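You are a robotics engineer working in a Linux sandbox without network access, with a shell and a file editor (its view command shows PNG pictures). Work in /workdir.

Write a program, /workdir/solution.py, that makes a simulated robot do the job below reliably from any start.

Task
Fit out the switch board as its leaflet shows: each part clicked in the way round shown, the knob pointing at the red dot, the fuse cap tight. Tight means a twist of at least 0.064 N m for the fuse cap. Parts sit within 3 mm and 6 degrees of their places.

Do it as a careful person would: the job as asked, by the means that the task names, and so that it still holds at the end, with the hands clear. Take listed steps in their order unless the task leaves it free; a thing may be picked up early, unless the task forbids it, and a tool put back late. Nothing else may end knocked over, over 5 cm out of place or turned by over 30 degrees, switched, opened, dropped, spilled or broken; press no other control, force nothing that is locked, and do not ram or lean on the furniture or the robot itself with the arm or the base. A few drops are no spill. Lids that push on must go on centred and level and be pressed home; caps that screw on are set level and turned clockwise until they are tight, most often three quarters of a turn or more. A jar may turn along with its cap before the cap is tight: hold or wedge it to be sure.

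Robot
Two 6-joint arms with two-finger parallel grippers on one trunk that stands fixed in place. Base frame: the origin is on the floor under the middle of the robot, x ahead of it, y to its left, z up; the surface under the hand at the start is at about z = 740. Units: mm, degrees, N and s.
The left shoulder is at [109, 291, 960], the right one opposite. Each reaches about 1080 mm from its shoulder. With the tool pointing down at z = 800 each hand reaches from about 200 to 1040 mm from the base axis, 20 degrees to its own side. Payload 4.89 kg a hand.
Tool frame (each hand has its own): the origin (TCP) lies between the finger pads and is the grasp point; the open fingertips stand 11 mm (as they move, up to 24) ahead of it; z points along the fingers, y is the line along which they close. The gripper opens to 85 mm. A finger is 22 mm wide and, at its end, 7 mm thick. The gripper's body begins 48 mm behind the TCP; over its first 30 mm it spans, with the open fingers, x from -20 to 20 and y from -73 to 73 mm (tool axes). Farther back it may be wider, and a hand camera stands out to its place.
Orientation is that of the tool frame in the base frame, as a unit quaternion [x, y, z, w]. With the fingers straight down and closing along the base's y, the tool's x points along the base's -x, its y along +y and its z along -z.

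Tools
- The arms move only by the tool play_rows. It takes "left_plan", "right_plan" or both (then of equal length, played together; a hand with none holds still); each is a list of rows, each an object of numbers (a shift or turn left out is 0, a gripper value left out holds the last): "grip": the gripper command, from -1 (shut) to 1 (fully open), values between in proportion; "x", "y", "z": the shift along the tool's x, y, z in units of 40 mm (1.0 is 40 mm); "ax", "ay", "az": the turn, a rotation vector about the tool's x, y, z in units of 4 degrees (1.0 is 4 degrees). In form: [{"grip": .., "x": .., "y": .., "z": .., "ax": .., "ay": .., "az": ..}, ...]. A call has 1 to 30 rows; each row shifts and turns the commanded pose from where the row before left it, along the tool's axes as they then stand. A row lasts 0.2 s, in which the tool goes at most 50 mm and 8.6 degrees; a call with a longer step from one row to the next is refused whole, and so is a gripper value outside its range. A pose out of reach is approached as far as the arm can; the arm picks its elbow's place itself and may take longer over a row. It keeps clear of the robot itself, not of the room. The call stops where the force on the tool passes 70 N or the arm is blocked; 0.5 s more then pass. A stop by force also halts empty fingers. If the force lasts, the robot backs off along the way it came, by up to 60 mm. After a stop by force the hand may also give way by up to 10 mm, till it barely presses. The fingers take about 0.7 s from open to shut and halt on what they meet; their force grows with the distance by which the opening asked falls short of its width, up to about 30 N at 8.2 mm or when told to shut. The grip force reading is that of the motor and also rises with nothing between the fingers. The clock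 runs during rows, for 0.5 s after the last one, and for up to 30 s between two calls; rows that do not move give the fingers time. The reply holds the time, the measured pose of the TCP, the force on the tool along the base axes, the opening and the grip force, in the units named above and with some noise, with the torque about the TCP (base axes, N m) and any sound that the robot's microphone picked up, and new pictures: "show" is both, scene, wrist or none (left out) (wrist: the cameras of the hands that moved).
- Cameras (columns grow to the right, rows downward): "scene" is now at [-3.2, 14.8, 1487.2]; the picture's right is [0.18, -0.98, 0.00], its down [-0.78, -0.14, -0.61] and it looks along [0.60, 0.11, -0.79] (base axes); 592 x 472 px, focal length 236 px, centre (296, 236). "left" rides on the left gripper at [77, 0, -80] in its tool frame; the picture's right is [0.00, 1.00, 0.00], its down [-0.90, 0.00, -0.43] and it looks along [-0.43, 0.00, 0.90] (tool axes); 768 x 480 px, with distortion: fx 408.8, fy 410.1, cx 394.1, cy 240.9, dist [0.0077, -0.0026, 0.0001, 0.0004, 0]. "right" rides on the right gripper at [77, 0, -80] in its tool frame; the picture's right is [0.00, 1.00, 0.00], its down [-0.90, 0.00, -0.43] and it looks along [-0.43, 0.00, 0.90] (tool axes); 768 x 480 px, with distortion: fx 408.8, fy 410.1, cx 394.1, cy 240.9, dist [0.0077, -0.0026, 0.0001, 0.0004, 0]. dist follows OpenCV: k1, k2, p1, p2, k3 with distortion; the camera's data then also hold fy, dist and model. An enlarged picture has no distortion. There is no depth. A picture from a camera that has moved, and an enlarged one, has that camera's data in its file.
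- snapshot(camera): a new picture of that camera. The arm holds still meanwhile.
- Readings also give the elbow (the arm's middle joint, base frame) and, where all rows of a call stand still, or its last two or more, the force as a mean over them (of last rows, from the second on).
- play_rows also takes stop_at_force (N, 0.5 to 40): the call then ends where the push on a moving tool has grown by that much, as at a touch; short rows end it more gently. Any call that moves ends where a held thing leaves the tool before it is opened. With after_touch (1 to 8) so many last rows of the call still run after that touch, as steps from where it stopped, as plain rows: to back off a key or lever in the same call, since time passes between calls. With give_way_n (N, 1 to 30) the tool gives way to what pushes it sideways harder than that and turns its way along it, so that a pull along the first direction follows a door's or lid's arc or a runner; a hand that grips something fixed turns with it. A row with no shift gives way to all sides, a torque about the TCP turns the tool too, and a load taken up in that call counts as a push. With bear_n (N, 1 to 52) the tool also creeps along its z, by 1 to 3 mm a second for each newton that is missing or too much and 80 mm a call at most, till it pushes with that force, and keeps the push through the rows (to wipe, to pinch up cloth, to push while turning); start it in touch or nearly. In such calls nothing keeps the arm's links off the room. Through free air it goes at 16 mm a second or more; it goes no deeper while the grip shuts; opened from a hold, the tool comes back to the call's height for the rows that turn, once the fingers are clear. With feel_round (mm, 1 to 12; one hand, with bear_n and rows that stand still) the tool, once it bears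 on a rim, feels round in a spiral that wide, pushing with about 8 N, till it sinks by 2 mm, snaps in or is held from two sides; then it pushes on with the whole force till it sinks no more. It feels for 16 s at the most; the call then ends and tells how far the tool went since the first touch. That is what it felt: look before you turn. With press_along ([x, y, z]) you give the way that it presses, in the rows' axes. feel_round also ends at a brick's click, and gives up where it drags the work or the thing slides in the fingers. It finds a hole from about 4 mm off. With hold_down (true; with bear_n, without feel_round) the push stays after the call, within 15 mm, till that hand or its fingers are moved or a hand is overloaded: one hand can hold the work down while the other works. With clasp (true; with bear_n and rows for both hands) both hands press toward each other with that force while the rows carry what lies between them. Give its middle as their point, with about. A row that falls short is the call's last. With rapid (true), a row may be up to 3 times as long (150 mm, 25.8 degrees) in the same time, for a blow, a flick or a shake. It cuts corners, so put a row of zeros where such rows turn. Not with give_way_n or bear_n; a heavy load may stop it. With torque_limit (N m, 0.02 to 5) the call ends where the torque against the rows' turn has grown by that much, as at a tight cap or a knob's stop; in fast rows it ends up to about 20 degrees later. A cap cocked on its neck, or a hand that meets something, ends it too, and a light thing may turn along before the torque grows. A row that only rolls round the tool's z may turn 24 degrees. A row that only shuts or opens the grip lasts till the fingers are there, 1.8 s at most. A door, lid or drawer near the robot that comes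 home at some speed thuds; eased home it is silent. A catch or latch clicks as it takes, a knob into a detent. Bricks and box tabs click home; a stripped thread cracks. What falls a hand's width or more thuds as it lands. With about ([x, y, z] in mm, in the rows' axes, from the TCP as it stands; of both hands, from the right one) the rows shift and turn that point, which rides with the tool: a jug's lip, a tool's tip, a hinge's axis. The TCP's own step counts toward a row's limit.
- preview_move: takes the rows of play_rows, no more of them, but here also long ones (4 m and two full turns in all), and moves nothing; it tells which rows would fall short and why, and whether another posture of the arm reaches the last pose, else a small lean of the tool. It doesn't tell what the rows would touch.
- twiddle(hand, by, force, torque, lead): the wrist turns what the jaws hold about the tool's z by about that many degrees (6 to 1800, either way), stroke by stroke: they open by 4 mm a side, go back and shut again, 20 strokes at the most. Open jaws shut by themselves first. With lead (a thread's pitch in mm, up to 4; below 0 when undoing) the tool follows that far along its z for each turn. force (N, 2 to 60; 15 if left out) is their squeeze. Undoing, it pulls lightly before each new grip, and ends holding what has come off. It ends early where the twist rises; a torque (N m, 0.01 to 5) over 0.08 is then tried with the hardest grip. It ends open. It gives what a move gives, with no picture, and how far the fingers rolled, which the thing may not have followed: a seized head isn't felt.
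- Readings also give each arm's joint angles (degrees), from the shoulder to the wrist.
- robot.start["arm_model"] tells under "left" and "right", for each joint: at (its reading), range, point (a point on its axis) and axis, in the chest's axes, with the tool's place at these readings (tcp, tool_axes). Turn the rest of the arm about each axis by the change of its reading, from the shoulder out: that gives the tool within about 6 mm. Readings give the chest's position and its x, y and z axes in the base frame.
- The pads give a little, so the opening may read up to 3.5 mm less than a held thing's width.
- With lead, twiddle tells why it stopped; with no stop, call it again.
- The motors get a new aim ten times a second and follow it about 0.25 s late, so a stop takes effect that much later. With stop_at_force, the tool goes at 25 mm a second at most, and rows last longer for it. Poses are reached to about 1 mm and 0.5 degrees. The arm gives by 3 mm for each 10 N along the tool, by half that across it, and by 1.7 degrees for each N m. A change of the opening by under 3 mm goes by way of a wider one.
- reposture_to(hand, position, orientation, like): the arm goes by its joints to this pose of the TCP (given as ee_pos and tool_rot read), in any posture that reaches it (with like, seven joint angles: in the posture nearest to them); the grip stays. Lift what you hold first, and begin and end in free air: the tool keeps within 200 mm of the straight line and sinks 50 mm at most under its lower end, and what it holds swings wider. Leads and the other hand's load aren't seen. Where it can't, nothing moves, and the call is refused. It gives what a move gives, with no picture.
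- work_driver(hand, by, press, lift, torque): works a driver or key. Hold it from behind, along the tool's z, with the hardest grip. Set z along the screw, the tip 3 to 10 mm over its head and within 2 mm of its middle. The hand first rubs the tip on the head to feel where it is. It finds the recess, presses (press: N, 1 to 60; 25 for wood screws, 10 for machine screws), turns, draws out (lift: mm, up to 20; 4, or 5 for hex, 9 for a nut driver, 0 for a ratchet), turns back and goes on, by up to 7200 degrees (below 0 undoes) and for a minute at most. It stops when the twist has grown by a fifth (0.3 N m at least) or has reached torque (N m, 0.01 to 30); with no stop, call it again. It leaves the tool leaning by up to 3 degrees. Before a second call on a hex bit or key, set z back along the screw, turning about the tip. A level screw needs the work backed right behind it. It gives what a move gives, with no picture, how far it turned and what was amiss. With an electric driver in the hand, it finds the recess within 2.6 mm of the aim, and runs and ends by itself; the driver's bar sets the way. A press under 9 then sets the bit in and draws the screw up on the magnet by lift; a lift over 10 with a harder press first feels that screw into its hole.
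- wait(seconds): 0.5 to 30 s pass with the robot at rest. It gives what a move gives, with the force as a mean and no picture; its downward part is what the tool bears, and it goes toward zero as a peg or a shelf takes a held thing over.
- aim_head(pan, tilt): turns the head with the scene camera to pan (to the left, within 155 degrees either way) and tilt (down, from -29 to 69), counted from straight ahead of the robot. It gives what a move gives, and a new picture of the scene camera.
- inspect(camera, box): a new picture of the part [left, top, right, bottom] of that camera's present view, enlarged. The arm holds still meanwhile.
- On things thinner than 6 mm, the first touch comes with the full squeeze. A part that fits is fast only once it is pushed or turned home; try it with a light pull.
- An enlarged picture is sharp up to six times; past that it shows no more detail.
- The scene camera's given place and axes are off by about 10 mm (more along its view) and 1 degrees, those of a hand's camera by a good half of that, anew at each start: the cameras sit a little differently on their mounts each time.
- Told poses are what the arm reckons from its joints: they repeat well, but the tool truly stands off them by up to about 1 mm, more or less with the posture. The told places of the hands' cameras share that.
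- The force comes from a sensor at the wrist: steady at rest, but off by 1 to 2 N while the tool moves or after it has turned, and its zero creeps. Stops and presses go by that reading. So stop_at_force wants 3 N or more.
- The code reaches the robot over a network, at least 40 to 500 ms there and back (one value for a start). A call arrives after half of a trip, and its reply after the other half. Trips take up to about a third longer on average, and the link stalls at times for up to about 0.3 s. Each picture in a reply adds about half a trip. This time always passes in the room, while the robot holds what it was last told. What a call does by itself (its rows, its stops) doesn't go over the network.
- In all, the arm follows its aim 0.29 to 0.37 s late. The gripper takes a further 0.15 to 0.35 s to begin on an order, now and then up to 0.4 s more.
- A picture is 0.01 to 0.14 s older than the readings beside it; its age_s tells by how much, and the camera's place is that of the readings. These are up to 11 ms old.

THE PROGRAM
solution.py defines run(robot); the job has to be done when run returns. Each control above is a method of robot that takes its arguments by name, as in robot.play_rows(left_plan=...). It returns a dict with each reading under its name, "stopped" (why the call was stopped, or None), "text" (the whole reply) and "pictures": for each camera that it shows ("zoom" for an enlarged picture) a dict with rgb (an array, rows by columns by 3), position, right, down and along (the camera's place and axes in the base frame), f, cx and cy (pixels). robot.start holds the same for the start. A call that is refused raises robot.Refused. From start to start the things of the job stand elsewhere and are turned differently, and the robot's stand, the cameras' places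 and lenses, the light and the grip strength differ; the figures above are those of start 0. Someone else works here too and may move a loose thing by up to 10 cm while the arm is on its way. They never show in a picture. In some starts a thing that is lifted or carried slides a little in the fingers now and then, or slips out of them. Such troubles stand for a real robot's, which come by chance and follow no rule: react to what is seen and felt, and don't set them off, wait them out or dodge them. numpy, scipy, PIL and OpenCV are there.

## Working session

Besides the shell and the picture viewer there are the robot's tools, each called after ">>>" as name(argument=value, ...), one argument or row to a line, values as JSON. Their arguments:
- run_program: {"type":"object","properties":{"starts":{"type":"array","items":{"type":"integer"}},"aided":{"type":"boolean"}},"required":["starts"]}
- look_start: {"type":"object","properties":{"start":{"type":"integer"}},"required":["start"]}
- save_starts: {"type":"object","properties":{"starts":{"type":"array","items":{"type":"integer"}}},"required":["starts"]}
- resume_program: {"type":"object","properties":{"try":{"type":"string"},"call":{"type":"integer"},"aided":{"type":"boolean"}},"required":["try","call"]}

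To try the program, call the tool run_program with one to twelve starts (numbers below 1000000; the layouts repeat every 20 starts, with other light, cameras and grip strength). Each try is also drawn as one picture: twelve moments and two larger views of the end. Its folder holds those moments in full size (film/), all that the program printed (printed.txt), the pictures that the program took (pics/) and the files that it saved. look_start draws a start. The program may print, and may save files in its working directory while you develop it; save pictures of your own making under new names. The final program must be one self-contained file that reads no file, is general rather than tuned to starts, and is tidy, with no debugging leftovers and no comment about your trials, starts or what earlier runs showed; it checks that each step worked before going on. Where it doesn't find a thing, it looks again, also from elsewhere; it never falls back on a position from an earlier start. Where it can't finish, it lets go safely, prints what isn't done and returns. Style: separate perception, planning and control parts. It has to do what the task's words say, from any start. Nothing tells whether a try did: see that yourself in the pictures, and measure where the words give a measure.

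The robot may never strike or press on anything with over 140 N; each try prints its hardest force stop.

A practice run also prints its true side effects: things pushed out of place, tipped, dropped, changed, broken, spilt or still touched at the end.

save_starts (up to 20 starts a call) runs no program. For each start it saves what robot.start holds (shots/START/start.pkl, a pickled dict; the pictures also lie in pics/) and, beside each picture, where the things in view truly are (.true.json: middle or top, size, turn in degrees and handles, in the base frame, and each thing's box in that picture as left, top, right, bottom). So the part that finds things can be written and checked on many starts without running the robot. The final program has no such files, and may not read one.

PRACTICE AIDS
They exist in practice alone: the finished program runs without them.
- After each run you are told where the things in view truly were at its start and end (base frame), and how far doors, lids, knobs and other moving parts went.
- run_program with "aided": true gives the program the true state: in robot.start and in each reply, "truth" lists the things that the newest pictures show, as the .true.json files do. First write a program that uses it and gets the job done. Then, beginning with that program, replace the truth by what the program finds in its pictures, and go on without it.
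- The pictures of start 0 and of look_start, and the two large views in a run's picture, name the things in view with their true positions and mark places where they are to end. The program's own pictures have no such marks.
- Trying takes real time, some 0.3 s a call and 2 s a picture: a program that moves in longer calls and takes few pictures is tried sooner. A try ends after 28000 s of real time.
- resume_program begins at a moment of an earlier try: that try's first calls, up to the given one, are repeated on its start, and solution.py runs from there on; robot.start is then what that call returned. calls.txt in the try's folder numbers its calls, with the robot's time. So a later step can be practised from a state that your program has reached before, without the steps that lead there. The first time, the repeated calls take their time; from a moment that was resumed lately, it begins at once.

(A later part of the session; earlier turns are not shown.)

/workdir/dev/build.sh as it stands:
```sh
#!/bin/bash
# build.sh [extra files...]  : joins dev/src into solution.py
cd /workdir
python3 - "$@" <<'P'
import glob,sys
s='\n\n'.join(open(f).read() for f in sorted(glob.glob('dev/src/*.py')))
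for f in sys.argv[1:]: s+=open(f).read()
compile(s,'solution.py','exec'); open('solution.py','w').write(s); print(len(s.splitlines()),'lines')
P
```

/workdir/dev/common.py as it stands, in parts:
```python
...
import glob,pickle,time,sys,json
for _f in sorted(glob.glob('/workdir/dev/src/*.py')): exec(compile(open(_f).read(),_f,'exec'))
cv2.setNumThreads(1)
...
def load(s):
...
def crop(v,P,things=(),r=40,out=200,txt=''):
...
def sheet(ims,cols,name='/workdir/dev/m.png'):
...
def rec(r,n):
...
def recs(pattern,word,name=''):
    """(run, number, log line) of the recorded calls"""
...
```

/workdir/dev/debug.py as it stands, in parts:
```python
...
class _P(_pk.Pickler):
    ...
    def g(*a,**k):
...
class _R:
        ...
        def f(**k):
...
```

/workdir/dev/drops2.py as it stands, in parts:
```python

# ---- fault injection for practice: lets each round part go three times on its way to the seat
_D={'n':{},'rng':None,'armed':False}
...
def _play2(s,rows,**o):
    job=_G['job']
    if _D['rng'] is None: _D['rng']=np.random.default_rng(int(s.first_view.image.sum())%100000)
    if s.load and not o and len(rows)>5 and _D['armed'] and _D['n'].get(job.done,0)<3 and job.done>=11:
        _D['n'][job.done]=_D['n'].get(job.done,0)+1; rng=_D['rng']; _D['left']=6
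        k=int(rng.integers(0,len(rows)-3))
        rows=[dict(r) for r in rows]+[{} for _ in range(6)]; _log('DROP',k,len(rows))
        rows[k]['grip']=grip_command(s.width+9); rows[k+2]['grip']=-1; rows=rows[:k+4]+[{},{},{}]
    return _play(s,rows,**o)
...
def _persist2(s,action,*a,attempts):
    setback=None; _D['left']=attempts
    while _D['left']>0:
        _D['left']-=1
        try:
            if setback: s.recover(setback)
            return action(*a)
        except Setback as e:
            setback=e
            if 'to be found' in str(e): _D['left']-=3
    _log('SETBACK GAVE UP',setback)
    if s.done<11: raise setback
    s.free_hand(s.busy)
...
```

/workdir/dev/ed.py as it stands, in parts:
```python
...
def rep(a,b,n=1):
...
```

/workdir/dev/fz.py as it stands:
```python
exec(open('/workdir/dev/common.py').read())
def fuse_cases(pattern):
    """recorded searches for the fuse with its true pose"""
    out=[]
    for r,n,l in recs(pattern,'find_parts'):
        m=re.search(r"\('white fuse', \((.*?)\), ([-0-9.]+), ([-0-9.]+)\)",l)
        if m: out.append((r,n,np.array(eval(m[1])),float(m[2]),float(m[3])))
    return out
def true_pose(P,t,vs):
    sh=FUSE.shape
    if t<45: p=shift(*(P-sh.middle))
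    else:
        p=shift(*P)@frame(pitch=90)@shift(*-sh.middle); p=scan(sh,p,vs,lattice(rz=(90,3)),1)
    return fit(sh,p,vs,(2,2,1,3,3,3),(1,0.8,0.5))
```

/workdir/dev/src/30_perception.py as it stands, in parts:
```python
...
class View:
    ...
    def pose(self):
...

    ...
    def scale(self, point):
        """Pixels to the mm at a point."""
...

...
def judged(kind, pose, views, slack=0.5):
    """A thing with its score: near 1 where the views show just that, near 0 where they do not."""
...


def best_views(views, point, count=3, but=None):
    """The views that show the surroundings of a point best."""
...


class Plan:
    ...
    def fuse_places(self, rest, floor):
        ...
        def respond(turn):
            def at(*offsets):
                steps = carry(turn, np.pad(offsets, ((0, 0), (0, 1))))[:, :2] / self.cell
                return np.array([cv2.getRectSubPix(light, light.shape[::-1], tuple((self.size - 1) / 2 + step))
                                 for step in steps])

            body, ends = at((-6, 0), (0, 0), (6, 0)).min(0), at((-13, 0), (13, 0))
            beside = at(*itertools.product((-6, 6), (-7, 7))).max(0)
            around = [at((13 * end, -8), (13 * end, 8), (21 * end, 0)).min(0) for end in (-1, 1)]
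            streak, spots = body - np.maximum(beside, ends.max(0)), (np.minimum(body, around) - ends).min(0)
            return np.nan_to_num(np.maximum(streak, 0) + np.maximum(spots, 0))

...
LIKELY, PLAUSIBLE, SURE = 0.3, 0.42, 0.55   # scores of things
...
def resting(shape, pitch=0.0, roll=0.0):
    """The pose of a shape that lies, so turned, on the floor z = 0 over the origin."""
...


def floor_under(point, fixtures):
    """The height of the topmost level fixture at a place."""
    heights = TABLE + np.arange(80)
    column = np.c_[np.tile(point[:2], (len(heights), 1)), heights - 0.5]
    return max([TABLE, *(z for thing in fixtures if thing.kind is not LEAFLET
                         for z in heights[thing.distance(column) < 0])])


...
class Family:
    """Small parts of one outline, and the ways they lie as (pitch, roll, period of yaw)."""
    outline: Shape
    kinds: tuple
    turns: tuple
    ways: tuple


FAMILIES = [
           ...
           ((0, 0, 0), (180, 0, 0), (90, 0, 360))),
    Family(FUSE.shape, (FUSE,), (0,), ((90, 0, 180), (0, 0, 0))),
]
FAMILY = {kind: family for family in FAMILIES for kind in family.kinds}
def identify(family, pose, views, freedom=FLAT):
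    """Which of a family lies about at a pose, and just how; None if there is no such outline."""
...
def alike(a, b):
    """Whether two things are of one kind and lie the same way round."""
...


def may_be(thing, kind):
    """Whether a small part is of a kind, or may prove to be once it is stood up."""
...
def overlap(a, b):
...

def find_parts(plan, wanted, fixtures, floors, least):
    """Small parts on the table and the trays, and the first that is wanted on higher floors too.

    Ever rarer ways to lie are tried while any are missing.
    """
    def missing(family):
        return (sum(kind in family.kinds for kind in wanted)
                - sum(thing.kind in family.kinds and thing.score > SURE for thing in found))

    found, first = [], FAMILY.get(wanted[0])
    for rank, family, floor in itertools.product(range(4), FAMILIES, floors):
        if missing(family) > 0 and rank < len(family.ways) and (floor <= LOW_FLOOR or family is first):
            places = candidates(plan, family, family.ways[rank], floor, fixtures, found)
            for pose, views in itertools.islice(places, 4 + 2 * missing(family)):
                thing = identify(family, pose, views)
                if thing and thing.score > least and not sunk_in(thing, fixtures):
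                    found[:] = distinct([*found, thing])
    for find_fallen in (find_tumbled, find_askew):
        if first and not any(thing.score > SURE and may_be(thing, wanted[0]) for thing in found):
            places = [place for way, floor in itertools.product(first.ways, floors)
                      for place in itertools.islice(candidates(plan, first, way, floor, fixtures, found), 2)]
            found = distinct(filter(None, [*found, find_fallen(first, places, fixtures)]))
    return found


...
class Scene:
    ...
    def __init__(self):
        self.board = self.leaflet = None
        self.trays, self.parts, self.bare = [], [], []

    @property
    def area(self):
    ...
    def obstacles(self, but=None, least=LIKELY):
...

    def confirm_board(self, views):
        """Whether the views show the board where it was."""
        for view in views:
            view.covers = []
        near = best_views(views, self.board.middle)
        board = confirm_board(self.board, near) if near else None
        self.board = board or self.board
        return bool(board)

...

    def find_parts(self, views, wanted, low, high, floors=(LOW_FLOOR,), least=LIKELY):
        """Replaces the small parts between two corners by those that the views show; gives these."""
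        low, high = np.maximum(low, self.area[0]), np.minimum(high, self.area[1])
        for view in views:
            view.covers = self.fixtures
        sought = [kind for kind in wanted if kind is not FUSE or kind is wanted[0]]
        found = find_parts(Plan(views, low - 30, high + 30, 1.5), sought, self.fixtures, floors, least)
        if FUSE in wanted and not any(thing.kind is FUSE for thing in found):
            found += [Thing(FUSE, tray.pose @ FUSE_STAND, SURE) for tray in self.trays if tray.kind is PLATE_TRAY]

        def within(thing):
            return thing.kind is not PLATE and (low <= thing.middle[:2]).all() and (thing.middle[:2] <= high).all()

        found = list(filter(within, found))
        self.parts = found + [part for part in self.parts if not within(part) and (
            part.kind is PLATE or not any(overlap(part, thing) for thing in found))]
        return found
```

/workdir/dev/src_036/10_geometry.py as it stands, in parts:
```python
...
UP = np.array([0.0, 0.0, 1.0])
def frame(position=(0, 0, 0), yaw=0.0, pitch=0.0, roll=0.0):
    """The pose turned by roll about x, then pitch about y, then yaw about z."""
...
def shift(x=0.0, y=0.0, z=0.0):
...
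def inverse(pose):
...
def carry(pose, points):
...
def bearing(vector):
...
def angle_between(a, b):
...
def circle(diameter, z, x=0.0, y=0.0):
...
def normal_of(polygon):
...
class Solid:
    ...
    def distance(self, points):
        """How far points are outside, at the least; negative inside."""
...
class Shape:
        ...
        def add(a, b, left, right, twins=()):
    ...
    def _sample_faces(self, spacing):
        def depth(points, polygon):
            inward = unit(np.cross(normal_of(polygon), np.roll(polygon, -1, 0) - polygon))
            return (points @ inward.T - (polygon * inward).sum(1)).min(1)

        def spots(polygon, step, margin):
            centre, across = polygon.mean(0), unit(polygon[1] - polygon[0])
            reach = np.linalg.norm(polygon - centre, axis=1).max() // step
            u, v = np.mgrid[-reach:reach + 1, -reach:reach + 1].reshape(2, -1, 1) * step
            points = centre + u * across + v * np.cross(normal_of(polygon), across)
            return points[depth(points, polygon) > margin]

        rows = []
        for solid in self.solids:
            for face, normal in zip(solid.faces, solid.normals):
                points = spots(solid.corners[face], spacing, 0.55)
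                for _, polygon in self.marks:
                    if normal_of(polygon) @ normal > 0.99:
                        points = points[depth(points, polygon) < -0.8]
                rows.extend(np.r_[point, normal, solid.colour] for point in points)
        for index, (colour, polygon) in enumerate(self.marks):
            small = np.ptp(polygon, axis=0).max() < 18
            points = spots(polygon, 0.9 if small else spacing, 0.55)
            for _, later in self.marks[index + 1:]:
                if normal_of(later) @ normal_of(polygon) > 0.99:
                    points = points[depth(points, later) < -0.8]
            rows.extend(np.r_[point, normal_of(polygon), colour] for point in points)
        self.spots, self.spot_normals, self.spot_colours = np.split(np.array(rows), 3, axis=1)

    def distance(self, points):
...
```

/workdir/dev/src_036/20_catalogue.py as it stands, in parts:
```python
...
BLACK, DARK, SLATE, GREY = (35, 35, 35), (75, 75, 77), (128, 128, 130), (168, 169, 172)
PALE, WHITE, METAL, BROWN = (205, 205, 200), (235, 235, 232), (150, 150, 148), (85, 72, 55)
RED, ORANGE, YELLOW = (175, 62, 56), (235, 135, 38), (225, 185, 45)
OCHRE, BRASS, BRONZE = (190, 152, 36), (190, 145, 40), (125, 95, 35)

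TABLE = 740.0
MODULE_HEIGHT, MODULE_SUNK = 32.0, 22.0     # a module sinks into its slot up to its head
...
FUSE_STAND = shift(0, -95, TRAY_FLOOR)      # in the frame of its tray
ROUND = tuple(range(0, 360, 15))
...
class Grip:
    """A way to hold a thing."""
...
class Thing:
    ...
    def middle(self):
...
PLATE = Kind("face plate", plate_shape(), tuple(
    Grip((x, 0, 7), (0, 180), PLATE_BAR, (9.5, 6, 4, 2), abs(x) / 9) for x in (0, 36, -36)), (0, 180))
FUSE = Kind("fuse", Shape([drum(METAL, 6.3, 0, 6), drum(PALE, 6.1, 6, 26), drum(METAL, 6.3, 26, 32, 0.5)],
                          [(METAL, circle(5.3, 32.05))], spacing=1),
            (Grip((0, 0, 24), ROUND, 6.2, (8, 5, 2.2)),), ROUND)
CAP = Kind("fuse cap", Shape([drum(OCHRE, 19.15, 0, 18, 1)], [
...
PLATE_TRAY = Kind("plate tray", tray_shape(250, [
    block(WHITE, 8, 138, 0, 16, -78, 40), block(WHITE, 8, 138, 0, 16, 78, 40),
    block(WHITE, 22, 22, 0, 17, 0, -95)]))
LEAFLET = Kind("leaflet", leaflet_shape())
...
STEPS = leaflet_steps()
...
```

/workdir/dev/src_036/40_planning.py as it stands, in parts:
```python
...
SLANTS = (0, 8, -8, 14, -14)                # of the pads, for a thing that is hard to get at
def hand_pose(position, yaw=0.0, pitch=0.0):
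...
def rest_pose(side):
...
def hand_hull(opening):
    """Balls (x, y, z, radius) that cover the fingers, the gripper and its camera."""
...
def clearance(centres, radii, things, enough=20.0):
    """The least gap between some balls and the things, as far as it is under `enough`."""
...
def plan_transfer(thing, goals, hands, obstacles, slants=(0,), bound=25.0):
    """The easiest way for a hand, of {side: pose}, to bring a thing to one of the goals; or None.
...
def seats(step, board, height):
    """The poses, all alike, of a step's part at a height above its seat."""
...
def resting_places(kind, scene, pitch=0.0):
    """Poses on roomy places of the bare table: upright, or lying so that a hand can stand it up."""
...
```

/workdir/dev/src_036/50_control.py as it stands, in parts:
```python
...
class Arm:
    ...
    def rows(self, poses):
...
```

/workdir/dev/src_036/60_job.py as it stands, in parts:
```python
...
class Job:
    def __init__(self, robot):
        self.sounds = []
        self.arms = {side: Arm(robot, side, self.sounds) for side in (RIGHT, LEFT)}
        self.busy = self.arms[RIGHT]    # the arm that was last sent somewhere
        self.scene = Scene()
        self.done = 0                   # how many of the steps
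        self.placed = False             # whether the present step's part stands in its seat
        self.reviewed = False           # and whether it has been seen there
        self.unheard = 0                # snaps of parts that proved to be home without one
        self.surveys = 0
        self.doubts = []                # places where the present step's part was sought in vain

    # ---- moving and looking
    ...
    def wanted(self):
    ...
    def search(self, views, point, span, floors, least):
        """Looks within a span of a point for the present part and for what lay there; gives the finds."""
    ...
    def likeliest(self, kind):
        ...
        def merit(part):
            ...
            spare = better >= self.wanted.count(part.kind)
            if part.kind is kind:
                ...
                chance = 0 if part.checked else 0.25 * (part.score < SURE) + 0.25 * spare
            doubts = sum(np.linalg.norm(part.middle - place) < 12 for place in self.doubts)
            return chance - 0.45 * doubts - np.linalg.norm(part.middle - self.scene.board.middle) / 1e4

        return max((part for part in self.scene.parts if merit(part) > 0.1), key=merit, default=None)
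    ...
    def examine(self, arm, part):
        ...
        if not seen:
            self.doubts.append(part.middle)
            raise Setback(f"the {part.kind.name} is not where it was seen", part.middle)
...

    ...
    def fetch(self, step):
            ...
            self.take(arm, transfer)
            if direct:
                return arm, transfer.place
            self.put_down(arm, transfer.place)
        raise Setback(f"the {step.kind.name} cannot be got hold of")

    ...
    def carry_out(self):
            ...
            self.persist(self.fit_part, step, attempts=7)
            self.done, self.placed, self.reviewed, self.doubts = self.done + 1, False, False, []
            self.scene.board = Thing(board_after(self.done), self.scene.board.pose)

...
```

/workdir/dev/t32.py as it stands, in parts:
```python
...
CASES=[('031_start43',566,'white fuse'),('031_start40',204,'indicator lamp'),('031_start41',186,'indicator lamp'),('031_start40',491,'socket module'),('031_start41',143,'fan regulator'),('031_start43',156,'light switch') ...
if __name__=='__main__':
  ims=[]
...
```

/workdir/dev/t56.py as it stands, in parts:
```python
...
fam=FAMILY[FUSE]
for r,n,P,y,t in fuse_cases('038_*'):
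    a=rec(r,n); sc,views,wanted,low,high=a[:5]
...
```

```bash
cd /workdir && sed -i "s#glob.glob('/workdir/dev/src/\*.py')#glob.glob(os.environ.get('SRC','/workdir/dev/src')+'/*.py')#" dev/common.py && cat > dev/bench.py <<'E'
exec(open('/workdir/dev/common.py').read())
import multiprocessing as mp
def one(job):
    r,n,l=job; a=rec(r,n); sc,views,wanted,low,high=a[:5]; k=wanted[0]
    if len(wanted)==14 and len(views)>12 or k is PLATE or not re.search(sys.argv[3],k.name): return None
    T=[g for g in eval(re.search(r'TRUE (\{.*\}|set\(\))',l)[1]) if g[0].replace('white ','')==k.name]
    seated=[carry(sc.board.pose@s.seat,s.kind.shape.middle) for s in STEPS[:14-len(wanted)]]
    T=[g for g in T if (low<=g[1][:2]).all() and (np.array(g[1][:2])<=high).all() and all(np.linalg.norm(s-g[1])>4 for s in seated)]
    t0=time.process_time(); F=[t for t in sc.find_parts(*a[1:]) if may_be(t,k)]
    T=[g for g in T if best_views(views,np.array(g[1])+10*UP)]
    hit=lambda t,g: np.linalg.norm(t.middle-g[1])<6 and abs(t.tilt-g[3])<25
    return (r,n,k.name,len(views),[(g[1],g[3],max([round(float(t.score),2) for t in F if hit(t,g)],default=None)) for g in T],
        [(t.middle.round().tolist(),round(t.tilt),round(float(t.score),2)) for t in F if not any(hit(t,g) for g in T)],time.process_time()-t0)
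if __name__=='__main__':
    J=[j for p in sys.argv[2].split(',') for j in recs(p+'_*','find_parts')]
    with mp.Pool(2) as p: R=[x for x in p.imap(one,J) if x]
    pickle.dump(R,open(f'/tmp/bench_{sys.argv[1]}.pkl','wb'))
E
cat > dev/bsum.py <<'E'
import pickle,sys,numpy as np
for name in sys.argv[1].split(','):
    R=pickle.load(open(f'/tmp/bench_{name}.pkl','rb'))
    S=np.array([g[2] or 0 for x in R for g in x[4]]); Fp=np.array([max([f[2] for f in x[5]],default=0) for x in R])
    print(name,'recs',len(R),'true',len(S),'found>.3/.42/.55',[(int((S>t).sum())) for t in (.3,.42,.549)],'false',[int((Fp>t).sum()) for t in (.3,.42,.549)],'cpu %.0f max %.0f'%(sum(x[6] for x in R),max(x[6] for x in R)))
if len(sys.argv)>2:
    for x in R:
        if any((g[2] or 0)<.42 for g in x[4]) or any(f[2]>.42 for f in x[5]): print(x[0].replace('_start','/'),*x[1:5],[f for f in x[5] if f[2]>.42])
E
cat > /tmp/e.py <<'E'
exec(open('dev/ed.py').read())
rep('''    """The height of the topmost level fixture at a place."""
    heights = TABLE + np.arange(80)
    column = np.c_[np.tile(point[:2], (len(heights), 1)), heights - 0.5]
    return max([TABLE, *(z for thing in fixtures if thing.kind is not LEAFLET
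                         for z in heights[thing.distance(column) < 0])])
''','''    """The height of the topmost level fixture at a place, its seams bridged."""
    heights = TABLE + np.arange(80)
    column = np.c_[np.tile(point[:2], (len(heights), 1)), heights + 0.5]
    return max([TABLE, *(z for thing in fixtures if thing.kind is not LEAFLET
                         for z in heights[thing.distance(column) < 1])])
''')
rep('''        if FUSE in wanted and not any(thing.kind is FUSE for thing in found):
            found += [Thing(FUSE, tray.pose @ FUSE_STAND, SURE) for tray in self.trays if tray.kind is PLATE_TRAY]
''','')
rep('''    ways: tuple
''','''    ways: tuple
    tries: int = 4      # how many false places may look likelier than a true one
''')
rep('''((90, 0, 180), (0, 0, 0))),''','''((90, 0, 180), (0, 0, 0)), tries=25),''')
rep('''itertools.islice(places, 4 + 2 * missing(family)):''','''itertools.islice(places, family.tries + 2 * missing(family)):''')
E
python3 /tmp/e.py; time python3 dev/bench.py a 031,032,038 'fuse$'; python3 dev/bsum.py a v
```

```text
a recs 116 true 65 found>.3/.42/.55 [42, 37, 32] false [14, 7, 1] cpu 878 max 52
031/40 110 fuse 3 [((533.0, -225.0, 760.0), 0, None)] []
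031/40 113 fuse 3 [((533.0, -225.0, 760.0), 0, None)] []
031/40 116 fuse 3 [((533.0, -225.0, 760.0), 0, None)] []
031/40 119 fuse 3 [((533.0, -225.0, 760.0), 0, None)] []
031/40 120 fuse 10 [((533.0, -225.0, 760.0), 0, 0.39)] [([803.0, -72.0, 756.0], 0, 0.48)]
031/40 122 fuse 3 [((533.0, -225.0, 760.0), 0, None)] []
031/41 80 fuse 3 [((583.0, -275.0, 760.0), 0, None)] []
031/41 82 fuse 3 [((583.0, -275.0, 760.0), 0, 0.41)] [([546.0, -319.0, 760.0], 0, 0.45)]
031/41 83 fuse 3 [((583.0, -275.0, 760.0), 0, None)] []
031/41 85 fuse 3 [((583.0, -275.0, 760.0), 0, 0.42)] [([546.0, -319.0, 760.0], 0, 0.44)]
031/41 86 fuse 3 [((583.0, -275.0, 760.0), 0, None)] []
031/41 88 fuse 3 [((583.0, -275.0, 760.0), 0, 0.38)] []
031/41 89 fuse 3 [((583.0, -275.0, 760.0), 0, None)] []
031/41 90 fuse 10 [((583.0, -275.0, 760.0), 0, None)] [([584.0, -274.0, 773.0], 0, 0.47)]
031/41 91 fuse 3 [((583.0, -275.0, 760.0), 0, None)] []
031/42 84 fuse 3 [((684.0, 59.0, 805.0), 0, None)] [([569.0, 28.0, 822.0], 0, 0.45)]
031/42 86 fuse 10 [((684.0, 59.0, 805.0), 0, None)] []
031/43 80 fuse 3 [((548.0, -278.0, 747.0), 90, None)] []
031/43 82 fuse 3 [((548.0, -278.0, 747.0), 90, None)] []
031/43 84 fuse 3 [((548.0, -278.0, 747.0), 90, None)] []
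038/41 47 fuse 3 [((615.0, -97.0, 776.0), 0, None)] []
038/41 50 fuse 3 [((615.0, -97.0, 776.0), 0, None)] []
038/41 52 fuse 3 [] [([861.0, 39.0, 756.0], 0, 0.47)]
038/41 54 fuse 10 [((615.0, -97.0, 776.0), 0, None)] []
038/42 47 fuse 3 [((632.0, -37.0, 810.0), 85, None)] []
038/43 61 fuse 3 [((594.0, -180.0, 747.0), 90, None)] []
038/44 43 fuse 3 [((663.0, -213.0, 760.0), 0, 0.41)] [([731.0, -78.0, 836.0], 26, 0.56)]
038/44 45 fuse 3 [((663.0, -213.0, 760.0), 0, None)] []
038/45 49 fuse 3 [((654.0, -117.0, 743.0), 90, None)] []
real	7m41.656s
user	14m59.741s
sys	0m8.652s
```

```bash
cd /workdir && grep -h "recognise.*(<fuse \[" runs/0[23]*/log.txt | sed -E 's/.*-> (None|<fuse [^>]*t([0-9]+)[^>]* s([-0-9.]+)>).*/\2 \3/' | sort | tr '\n' ';'; cat > dev/t55.py <<'E'
exec(open('/workdir/dev/fz.py').read())
C={(r[:3]+r[-2:],n):(r,n,P,y,t) for r,n,P,y,t in fuse_cases('03[18]_*')}
ims=[]
for key in [('03143',80),('03143',84),('03845',49),('03843',61),('03141',82),('03141',83),('03844',45),('03142',84)]:
    r,n,P,y,t=C[key]; a=rec(r,n); vs=a[1]
    for v in vs: v.covers=a[0].fixtures
    vs=(best_views(vs,P+10*UP)+vs)[:3]; p=true_pose(P,t,vs); print(key,a[3:],[round(f(FUSE.shape,p,vs),2) for f in (support,discord,likeness,clutter)],floor_under(P,a[0].fixtures))
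    ims+=[crop(v,P,[],35,240,f'{key} {v.scale(P):.1f}') for v in vs]
sheet(ims,6)
E
python3 dev/t55.py | sed 's/np.float64//g'
```

```text
 ; ; ; ; ; ; ; ; ; ; ; ; ; ; ; ; ; ; ; ; ; ; ;0 0.30;0 0.36;0 0.37;0 0.46;0 0.47;0 0.47;0 0.48;0 0.48;0 0.48;0 0.48;0 0.49;0 0.49;0 0.50;0 0.50;0 0.51;0 0.51;0 0.51;0 0.52;0 0.52;0 0.52;0 0.52;0 0.53;0 0.53;0 0.54;0 0.54;0 0.54;0 0.55;0 0.55;0 0.55;0 0.55;0 0.55;0 0.55;0 0.55;0 0.56;0 0.56;0 0.56;0 0.56;0 0.56;0 0.56;0 0.57;0 0.57;0 0.57;0 0.57;0 0.58;0 0.58;0 0.58;0 0.58;0 0.59;0 0.59;0 0.59;0 0.59;0 0.59;0 0.60;0 0.60;0 0.61;0 0.61;0 0.62;0 0.62;0 0.62;0 0.63;0 0.63;0 0.63;0 0.63;0 0.64;0 0.64;0 0.66;0 0.74;90 0.59;90 0.66;90 0.67;90 0.68;('03143', 80) (array([ 418.21, -445.89]), array([ 738.21, -125.89]), (742.0,), 0.3) [(0.63), (0.12), (0.74), (0.01)] 744.0
('03143', 84) (array([ 419.49, -446.48]), array([ 739.49, -126.48]), (742.0,), 0.3) [(0.68), (0.13), (0.76), (0.03)] 744.0
('03845', 49) (array([ 653.97, -299.44]), array([973.97,  20.56]), (742.0, 760.0, 797.0, 807.0), 0.3) [(0.73), (0.17), (0.85), (0.03)] 740.0
('03843', 61) (array([ 528.62, -244.8 ]), array([ 638.62, -134.8 ]), {742.0}, 0.42) [(0.62), (0.14), (0.68), (0.11)] 744.0
('03141', 82) (array([ 405.83, -434.42]), array([ 725.83, -114.42]), (742.0,), 0.3) [(0.81), (0.45), 0.5, (0.0)] 744.0
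('03141', 83) (array([ 528.57, -329.45]), array([ 638.57, -219.45]), {742.0}, 0.42) [(0.74), (0.71), 0.5, (0.0)] 744.0
('03844', 45) (array([ 607.33, -267.82]), array([ 717.33, -157.82]), {742.0}, 0.42) [(0.79), (0.66), 0.5, (0.0)] 744.0
('03142', 84) (array([ 466.15, -205.04]), array([786.15, 114.96]), (742.0, 760.0, 797.0, 807.0), 0.3) [(0.66), (0.23), 0.5, (0.01)] 813.0
```

View /workdir/dev/m.png

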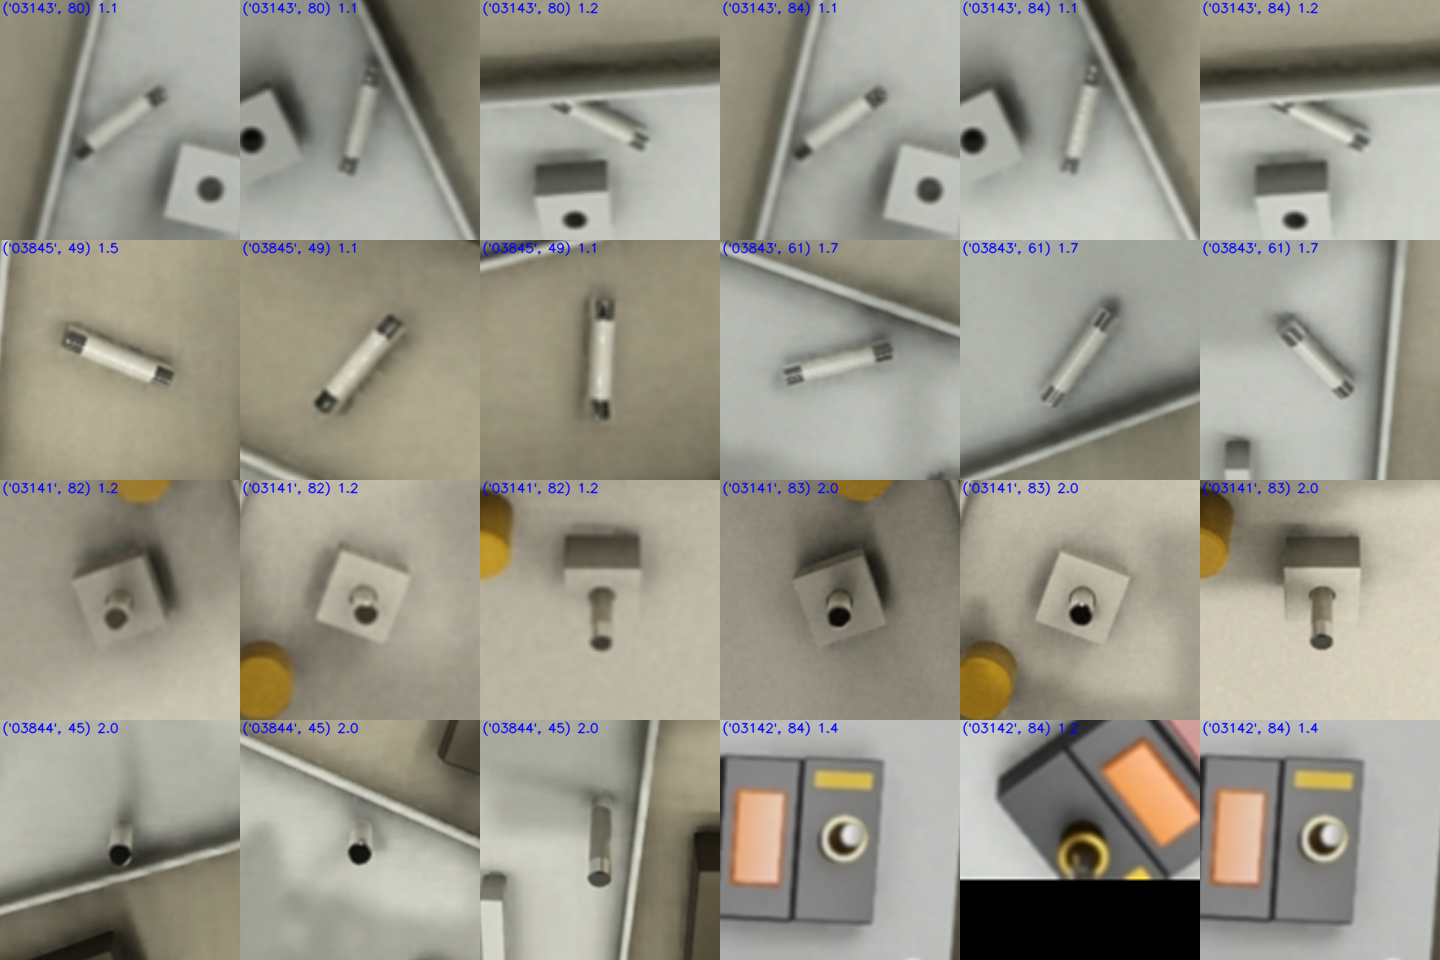

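```bash
cd /workdir && cat > dev/t58.py <<'E'
exec(open('/workdir/dev/common.py').read())
pos,neg=[],[]
for r,n,l in recs('0[23]*','recognise',r'\(<fuse \['):
    try: part,v=rec(r,n)
    except Exception as e: continue
    if part.tilt>20: continue
    t=identify(FAMILY[FUSE],part.pose,[v]); T=[g for g in v.truth if g['name']=='white fuse']
    there=any(np.linalg.norm(part.middle-g['centre'])<8 for g in T) if v.truth else '-> None' not in l
    (pos if there else neg).append((round(float(t.score),2) if t else -9,r[:3]+'/'+r[9:],n))
print('pos',len(pos),sorted(pos)[:8],np.median([p[0] for p in pos])); print('neg',len(neg),sorted(neg)[-8:])
E
python3 dev/t58.py; cat > /tmp/e.py <<'E'
exec(open('dev/ed.py').read())
rep("[(METAL, circle(5.3, 32.05))], spacing=1),","[(BLACK, circle(5.3, 32.05))], spacing=1),     # its end mirrors the hand")
rep('''            beside = at(*itertools.product((-6, 6), (-7, 7))).max(0)
            around = [at((13 * end, -8), (13 * end, 8), (21 * end, 0)).min(0) for end in (-1, 1)]
''','''            beside = np.nan_to_num(at(*itertools.product((-6, 6), (-7, 7)))).max(0)
            around = [np.median(np.nan_to_num(at((13 * end, -8), (13 * end, 8), (21 * end, 0))), axis=0)
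                      for end in (-1, 1)]
''')
E
python3 /tmp/e.py; python3 dev/t58.py; sed -i "s/fuse_cases('038_\*')/fuse_cases('03[18]_*')/" dev/t56.py; python3 dev/t56.py | sed 's/np.float64//; s/array//; s/sc [^]]*]//' | awk '$4!="[0]"'
```

```text
pos 62 [(0.46, '028/55', 42), (0.47, '024/43', 73), (0.47, '029/51', 46), (0.47, '029/63', 41), (0.47, '035/76', 41), (0.48, '029/56', 42), (0.48, '033/71', 44), (0.48, '038/45', 41)] 0.555
neg 28 [(0.27, '031/41', 84), (0.29, '031/41', 81), (0.29, '031/41', 87), (0.3, '038/43', 57), (0.31, '031/41', 79), (0.39, '031/40', 109), (0.59, '024/47', 144), (0.63, '024/47', 146)]
pos 62 [(0.39, '024/43', 73), (0.42, '029/61', 41), (0.44, '024/42', 70), (0.45, '031/42', 76), (0.47, '035/78', 42), (0.49, '028/52', 42), (0.51, '034/8', 44), (0.54, '024/45', 76)] 0.615
neg 28 [(0.32, '038/44', 47), (0.33, '038/43', 59), (0.34, '031/42', 90), (0.35, '031/42', 93), (0.35, '038/42', 50), (0.39, '031/40', 109), (0.63, '024/47', 146), (0.65, '024/47', 144)]
43 80 3  [] 7 [] 0.3
43 84 3  [1] 6 (0.68, ([-0., -1.,  0.])) 0.5
41 64 3  [12] 30 (0.72, ([1., 1., 0.])) 0.5
41 65 3  [20] 30 (0.64, ([1., 0., 0.])) 0.4
41 71 10  [1] 30 (0.86, ([0., 0., 0.])) 2.3
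42 47 3  [12] 29 (0.18, ([ 0., -0., -1.])) 0.4
43 50 10  [4] 30 (0.66, ([ 1., -2.,  0.])) 2.3
45 46 10  [1] 30 (0.81, ([-0., -1.,  0.])) 2.1
```

```bash
cd /workdir && cat > dev/t59.py <<'E'
exec(open('/workdir/dev/fz.py').read())
A,N,B=[],[],[]
for r,n,l in recs('0[23]*','recognise',r'\(<fuse \['):
    try: part,v=rec(r,n)
    except Exception as e: continue
    if part.tilt>20: continue
    t=identify(FAMILY[FUSE],part.pose,[v]); T=[g for g in v.truth if g['name']=='white fuse']
    there=any(np.linalg.norm(part.middle-g['centre'])<8 for g in T) if v.truth else '-> None' not in l
    if t and (there or r[:3]=='038'): (A if there else N).append((t.pose,[v]))
for r,n,P,y,t in fuse_cases('03[18]_*'):
    a=rec(r,n); sc,views,wanted,low,high=a[:5]
    if t>45 or wanted[0] is not FUSE or not ((low<=P[:2]).all() and (P[:2]<=high).all()) or P[2]>790: continue
    for v in views: v.covers=sc.fixtures
    vs=best_views(views,P+10*UP)
    if vs: B.append((true_pose(P,t,vs),vs))
sh=FUSE.shape; top=sh.spot_normals[:,2]>.9
for c in (150,110,75,55,35,None):
    if c: sh.spot_colours[top]=c
    else: sh.spots,sh.spot_normals,sh.spot_colours=sh.spots[~top],sh.spot_normals[~top],sh.spot_colours[~top]
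    print(c,*[np.percentile([judged(FUSE,p,vs).score for p,vs in X],[0,5,20,50,100]) for X in (A,N,B)])
E
python3 dev/t59.py
```

```text
150 [0.46 0.47 0.5  0.55 0.74] [0.09 0.1  0.11 0.15 0.29] [0.14 0.15 0.17 0.4  0.61]
110 [0.44 0.5  0.54 0.61 0.74] [0.1  0.11 0.12 0.16 0.32] [0.21 0.21 0.23 0.47 0.67]
75 [0.41 0.5  0.57 0.62 0.72] [0.12 0.13 0.15 0.18 0.31] [0.33 0.33 0.34 0.53 0.71]
55 [0.4  0.47 0.57 0.61 0.71] [0.15 0.17 0.19 0.22 0.29] [0.42 0.43 0.45 0.56 0.71]
35 [0.39 0.45 0.57 0.61 0.71] [0.24 0.25 0.27 0.3  0.35] [0.48 0.5  0.54 0.59 0.7 ]
None [0.51 0.53 0.55 0.58 0.72] [0.25 0.26 0.29 0.3  0.34] [0.33 0.41 0.47 0.53 0.66]
```

```bash
cd /workdir && cat > /tmp/e.py <<'E'
exec(open('dev/ed.py').read())
rep("[(BLACK, circle(5.3, 32.05))], spacing=1),     # its end mirrors the hand","[(MIRROR, circle(5.3, 32.05))], spacing=1),")
rep('''            (Grip((0, 0, 24), ROUND, 6.2, (8, 5, 2.2)),), ROUND)''','''            tuple(Grip((0, 0, z), ROUND, 6.2, (8, 5, 2.2, 0.4), (24 - z) / 2) for z in (24, 16, 8)), ROUND)''')
rep('''(125, 95, 35)
''','''(125, 95, 35)
MIRROR = None       # shows whatever is round it
''')
rep('''            rows.extend(np.r_[point, normal_of(polygon), colour] for point in points)''','''            rows.extend(np.r_[point, normal_of(polygon), colour] for point in points if colour)''')
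rep('''        self.trays, self.parts, self.bare = [], [], []
''','''        self.trays, self.parts, self.bare = [], [], []
        self.doubts = []        # places where the present step's part was sought in vain
''')
rep('''        self.doubts = []                # places where the present step's part was sought in vain
''','')
rep('''    def confirm_board(self, views):''','''    def doubts_about(self, part):
        return sum(np.linalg.norm(part.middle - place) < 12 for place in self.doubts)

    def confirm_board(self, views):''')
rep('''            doubts = sum(np.linalg.norm(part.middle - place) < 12 for place in self.doubts)
            return chance - 0.45 * doubts - np.linalg.norm(part.middle - self.scene.board.middle) / 1e4
''','''            chance -= 0.45 * self.scene.doubts_about(part)
            return chance - np.linalg.norm(part.middle - self.scene.board.middle) / 1e4
''')
rep("self.doubts.append(part.middle)","self.scene.doubts.append(part.middle)",2)
rep('''self.done, self.placed, self.reviewed, self.doubts = self.done + 1, False, False, []''','''self.done, self.placed, self.reviewed = self.done + 1, False, False''')
rep('''            if direct:
                return arm, transfer.place''','''            if direct:
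                self.scene.doubts.clear()
                return arm, transfer.place''')
rep('''self.fixtures, floors, least)

        def within''','''self.fixtures, floors, least)
        if FUSE in wanted:
            found = self.with_stowed_fuse(found)

        def within''')
rep('''    def find_parts(self, views, wanted, low''','''    def with_stowed_fuse(self, found):
        """The finds, and the fuse in its stand, which half hides it, if it is clearly nowhere else."""
        for stowed in (Thing(FUSE, tray.pose @ FUSE_STAND, SURE) for tray in self.trays if tray.kind is PLATE_TRAY):
            found = [thing for thing in found if not (alike(thing, stowed) and overlap(thing, stowed))]
            if not (self.doubts_about(stowed) or any(thing.kind is FUSE and thing.score > SURE for thing in found)):
                found.append(stowed)
        return found

    def find_parts(self, views, wanted, low''')
E
python3 /tmp/e.py; cat > dev/t60.py <<'E'
exec(open('/workdir/dev/fz.py').read())
seen=set(); hands={s:rest_pose(s) for s in (1,-1)}
def DT(T):
    if not T: return None
    loc=inverse(T.hold); return f's{T.side} lean {angle_between(T.pick[:3,2],-UP):.0f}/{angle_between(T.place[:3,2],-UP):.0f} o{T.opening} tip {carry(T.hold,(0,0,24.1)).round(1)}'
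for r,n,P,y,t in fuse_cases('03[18]_*'):
    a=rec(r,n); sc,views,wanted,low,high=a[:5]
    if wanted[0] is not FUSE or tuple(P) in seen or not ((low<=P[:2]).all() and (P[:2]<=high).all()): continue
    for v in views: v.covers=sc.fixtures
    vs=best_views(views,P+10*UP)
    if not vs: continue
    seen.add(tuple(P)); p=true_pose(P,t,vs); sc.parts=[q for q in sc.parts if q.kind is not FUSE and q.score>.5]
    if t==90: p=frame((*P[:2],floor_under(P,sc.fixtures)),bearing(p[:3,2]))@resting(FUSE.shape,90)
    f=Thing(FUSE,p); t0=time.process_time()
    print(r,P,t,[DT(plan_transfer(f,g,hands,sc.obstacles(),sl)) for g,sl in ((seats(STEPS[11],sc.board,19),(0,)),(resting_places(FUSE,sc,0),SLANTS),(resting_places(FUSE,sc,88),SLANTS))],'%.0f'%(time.process_time()-t0))
E
python3 dev/t60.py
```

```text
031_start40 [ 533. -225.  760.] 0.0 ['s-1 lean 1/0 o18.2 tip [ 0.  0. 16.]', 's-1 lean 1/0 o18.2 tip [ 0.  0. 16.]', 's-1 lean 45/43 o18.2 tip [-4.7 -2.7 18.1]'] 12
031_start41 [ 583. -275.  760.] 0.0 ['s-1 lean 1/0 o18.2 tip [ 0.  0. 16.]', 's-1 lean 1/0 o18.2 tip [ 0.  0. 16.]', 's-1 lean 46/43 o18.2 tip [ 3.8  3.8 18.1]'] 37
031_start42 [684.  59. 805.] 0.0 [None, None, None] 38
031_start43 [ 548. -278.  747.] 90.0 [None, None, None] 14
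038_start40 [ 540. -182.  747.] 90.0 ['s-1 lean 45/45 o18.2 tip [-5.4  0.  18.1]', 's-1 lean 45/45 o18.2 tip [-5.4  0.  18.1]', 's-1 lean 0/2 o18.2 tip [ 2.2  0.  24. ]'] 2
038_start41 [615. -97. 776.] 0.0 ['s-1 lean 0/0 o18.2 tip [-0. -8. 16.]', 's-1 lean 0/0 o18.2 tip [-0. -8. 16.]', 's-1 lean 45/43 o12.2 tip [-3.8 -3.8 18.1]'] 8
038_start41 [630. -12. 810.] 90.0 ['s-1 lean 45/45 o18.2 tip [-5.4  0.  18.1]', 's-1 lean 45/45 o18.2 tip [-5.4  0.  18.1]', 's-1 lean 0/2 o18.2 tip [ 2.2  0.  24. ]'] 4
038_start41 [505. -36. 743.] 90.0 ['s-1 lean 30/60 o18.2 tip [-3.7  0.  16.9]', None, 's-1 lean 0/2 o18.2 tip [ 2.2  0.  24. ]'] 6
038_start41 [445.  24. 743.] 90.0 ['s-1 lean 45/45 o18.2 tip [-5.4  0.  18.1]', 's-1 lean 45/45 o18.2 tip [-5.4  0.  18.1]', 's-1 lean 0/2 o18.2 tip [ 2.2  0.  24. ]'] 1
038_start41 [506. -16. 743.] 90.0 ['s-1 lean 30/60 o18.2 tip [-3.7  0.  16.9]', 's1 lean 29/61 o12.2 tip [-3.5 -1.  16.9]', 's-1 lean 0/2 o18.2 tip [ 2.2  0.  24. ]'] 5
038_start41 [426.   3. 743.] 90.0 ['s-1 lean 45/45 o18.2 tip [-5.4  0.  18.1]', 's-1 lean 45/45 o18.2 tip [-5.4  0.  18.1]', 's-1 lean 0/2 o18.2 tip [ 2.2  0.  24. ]'] 1
038_start42 [632. -37. 810.] 85.0 [None, None, 's-1 lean 1/2 o18.2 tip [ 0.4  0.  24. ]'] 25
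038_start43 [ 594. -180.  747.] 90.0 [None, None, None] 13
038_start44 [ 663. -213.  760.] 0.0 ['s-1 lean 0/0 o18.2 tip [ 0.  0. 16.]', 's-1 lean 0/0 o18.2 tip [ 0.  0. 16.]', 's-1 lean 45/43 o12.2 tip [-4.7 -2.7 18.1]'] 18
038_start44 [ 662. -213.  760.] 0.0 ['s-1 lean 0/0 o18.2 tip [ 0.  0. 16.]', 's-1 lean 0/0 o18.2 tip [ 0.  0. 16.]', 's-1 lean 45/43 o18.2 tip [-3.8 -3.8 18.1]'] 23
038_start44 [622. -56. 743.] 90.0 [None, None, 's-1 lean 0/2 o18.2 tip [ 2.2  0.  24. ]'] 14
038_start45 [ 654. -117.  743.] 90.0 [None, None, 's-1 lean 0/2 o18.2 tip [ 2.2  0.  24. ]'] 2
```

```bash
cd /workdir && cat > dev/t61.py <<'E'
exec(open('/workdir/dev/fz.py').read())
ims=[]
for r,n,P,y,t in fuse_cases('03[18]_*43'):
    if n not in (80,48): continue
    a=rec(r,n); sc,views,wanted,low,high=a[:5]
    if wanted[0] is not FUSE: continue
    for v in views: v.covers=sc.fixtures
    vs=best_views(views,P+10*UP)
    p=true_pose(P,t,vs); sc.parts=[q for q in sc.parts if q.kind is not FUSE and q.score>.5]
    p=frame((*P[:2],floor_under(P,sc.fixtures)),bearing(p[:3,2]))@resting(FUSE.shape,90)
    print(r,carry(inverse(sc.trays[1].pose)@p,[(0,0,0),(0,0,32)]))
    for z in (-4,0,4,8,16,24,28,32,36):
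        tool=hand_pose(carry(p,(0,0,z))+(24.1-2.2)*UP,bearing(p[:3,2]))
        b=hand_hull(12); b=b[b[:,3]==0]
        print(z,[round(float(clearance(carry(shift(z=dz)@tool,b[:,:3]),b[:,3],sc.obstacles())),1) for dz in (0,1.8)])
    ims+=[crop(v,P,[sc.trays[1],Thing(FUSE,p)],45,300) for v in vs]
sheet(ims,3)
E
python3 dev/t61.py
```

```text
031_start43 [[   0.2  -136.4     7.16]
 [ -23.24 -114.61    7.16]]
-4 [-1.9, -1.9]
0 [-1.6, -1.6]
4 [-1.1, -1.1]
8 [-1.0, -1.0]
16 [-1.4, -1.4]
24 [-3.2, -3.2]
28 [-3.2, -3.2]
32 [-3.2, -3.2]
36 [-3.7, -3.7]
038_start43 [[ -95.42  -83.15    7.16]
 [-113.22  -56.55    7.16]]
-4 [1.0, 2.8]
0 [1.0, 2.8]
4 [1.0, 1.9]
8 [-0.4, -0.4]
16 [-1.5, -1.5]
24 [-2.0, -2.0]
28 [-1.8, -1.8]
32 [-1.8, -1.8]
36 [-1.6, -1.6]
```

View /workdir/dev/m.png

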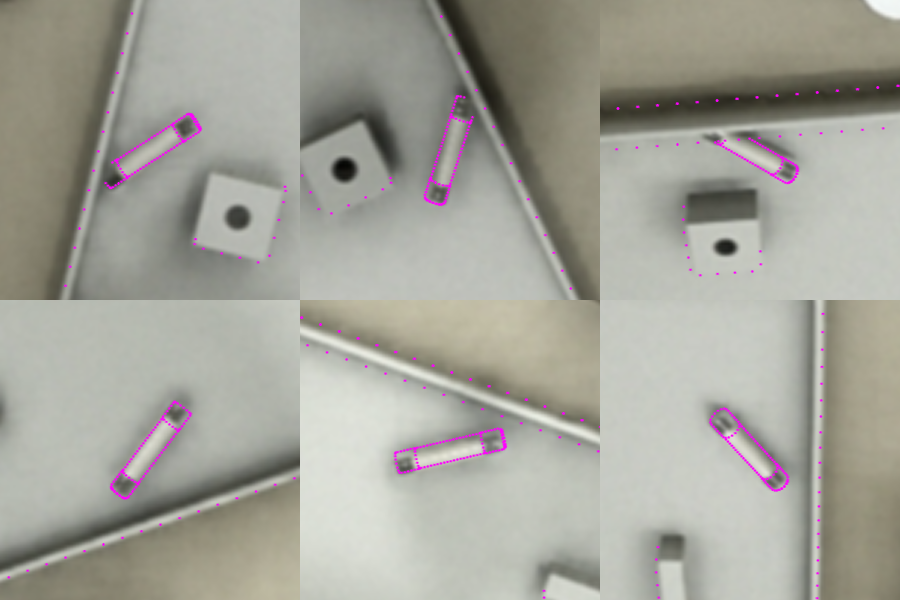

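```bash
cd /workdir && cat > /tmp/e.py <<'E'
exec(open('dev/ed.py').read())
rep("(24 - z) / 2) for z in (24, 16, 8))","(24 - z) / 16) for z in (24, 8))")
E
python3 /tmp/e.py; python3 dev/t60.py | grep -v "0\.0 \["
```

```text
038_start42 [632. -37. 810.] 85.0 [None, None, 's-1 lean 1/2 o18.2 tip [ 0.4  0.  24. ]'] 29
```

```bash
cd /workdir && sed -i 's/if wanted\[0\] is not FUSE or tuple/if t<45 or wanted[0] is not FUSE or tuple/' dev/t60.py; python3 dev/t60.py
```

```text
031_start43 [ 548. -278.  747.] 90.0 [None, None, None] 16
038_start40 [ 540. -182.  747.] 90.0 ['s-1 lean 45/45 o18.2 tip [-5.4  0.  18.1]', 's-1 lean 45/45 o18.2 tip [-5.4  0.  18.1]', 's-1 lean 0/2 o18.2 tip [ 2.2  0.  24. ]'] 2
038_start41 [630. -12. 810.] 90.0 ['s-1 lean 45/45 o18.2 tip [-5.4  0.  18.1]', 's-1 lean 45/45 o18.2 tip [-5.4  0.  18.1]', 's-1 lean 0/2 o18.2 tip [ 2.2  0.  24. ]'] 4
038_start41 [505. -36. 743.] 90.0 ['s-1 lean 30/60 o18.2 tip [-3.7  0.  16.9]', None, 's-1 lean 0/2 o18.2 tip [ 2.2  0.  24. ]'] 7
038_start41 [445.  24. 743.] 90.0 ['s-1 lean 45/45 o18.2 tip [-5.4  0.  18.1]', 's-1 lean 45/45 o18.2 tip [-5.4  0.  18.1]', 's-1 lean 0/2 o18.2 tip [ 2.2  0.  24. ]'] 1
038_start41 [506. -16. 743.] 90.0 ['s-1 lean 30/60 o18.2 tip [-3.7  0.  16.9]', 's1 lean 29/61 o12.2 tip [-3.5 -1.  16.9]', 's-1 lean 0/2 o18.2 tip [ 2.2  0.  24. ]'] 7
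038_start41 [426.   3. 743.] 90.0 ['s-1 lean 45/45 o18.2 tip [-5.4  0.  18.1]', 's-1 lean 45/45 o18.2 tip [-5.4  0.  18.1]', 's-1 lean 0/2 o18.2 tip [ 2.2  0.  24. ]'] 1
038_start42 [632. -37. 810.] 85.0 [None, None, 's-1 lean 1/2 o18.2 tip [ 0.4  0.  24. ]'] 24
038_start43 [ 594. -180.  747.] 90.0 [None, None, 's-1 lean 0/2 o12.2 tip [ 0.4  0.  -0. ]'] 9
038_start44 [622. -56. 743.] 90.0 [None, None, 's-1 lean 0/2 o18.2 tip [ 2.2  0.  24. ]'] 13
038_start45 [ 654. -117.  743.] 90.0 [None, None, 's-1 lean 0/2 o18.2 tip [ 2.2  0.  24. ]'] 3
```

```bash
cd /workdir && sed -e "s/_D\['n'\].get(job.done,0)<3 and job.done>=11/_D['n'].get(job.done,0)<5 and job.done==11/" -e "s/if s.done<11: raise setback/raise setback/" -e "s/ three times/ five times/" dev/drops2.py > dev/drops3.py; dev/build.sh dev/debug.py dev/drops3.py; for s in 40 41 42 43 44 45; do echo == $s; awk '/fit_part \( fuse cap\)/{p=1} p' runs/038_start$s/log.txt | grep -E "DROP|put_down|^ *[0-9]+ +[0-9.]+ recognise" | sed -E 's/.*DROP.*/\nD/; s/.*put_down.*/put/; s/.*-> <([a-z ]+)\[[^]]*\] y[-0-9.]+ (t[0-9]+)[0-9.]* (s[-0-9.]+)>.* (t[0-9]+) chk.*/\2:\4\3/' | tr '\n' ' ' | cut -c1-600; echo; done
```

```text
2333 lines
== 40
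t0:t0s0.69  D t180:t180s0.32 put t90:t88s0.60 put t0:t0s0.71  D t90:t90s0.45 put t180:t180s0.35 put t90:t89s0.74 put t0:t0s0.73  D t0:t0s0.72 t0:t0s0.95  D t180:t180s0.61 put t90:t90s0.44 put t0:t0s1.01  D t0:t0s1.06  D t0:t0s0.96 

== 41
t0:t0s0.67  D t0:t3s0.61  D t90:t90s0.62 put t0:t0s0.71  D t180:t180s0.67 put t90:t90s0.70 put t0:t0s0.74 t0:t0s0.94  D t0:t0s0.96  D t0:t0s1.08  D t0:t2s0.86 

== 42
t0:t0s0.68  D t0:t0s0.73  D t90:t88s0.37 t90:t88s0.48 t90:t89s0.50 t90:t88s0.50 t90:t90s0.50 t90:t90s0.49 t0:t0s1.01  D t90:t90s0.32 put t90:t90s0.43 put t0:t0s1.06  D t0:t0s0.80 

== 43
t0:t0s0.69 t0:t0s0.73  D t0:t0s0.73  D t0:t5s0.56 t0:t0s0.82  D t0:t0s0.94  D t0:t0s0.99 

== 44
t0:t0s0.70  D t0:t0s0.71  D t0:t0s0.72 t0:t0s1.09  D t0:t0s1.03  D t180:t180s0.69 put t90:t90s0.46 put t0:t0s1.10  D t0:t0s1.11 

== 45
t0:t0s0.72  D t0:t0s0.70  D t0:t0s0.69  D t0:t5s0.49 t0:t0s1.10  D t0:t0s1.07  D t0:t0s1.06  D t0:t0s1.02 
```

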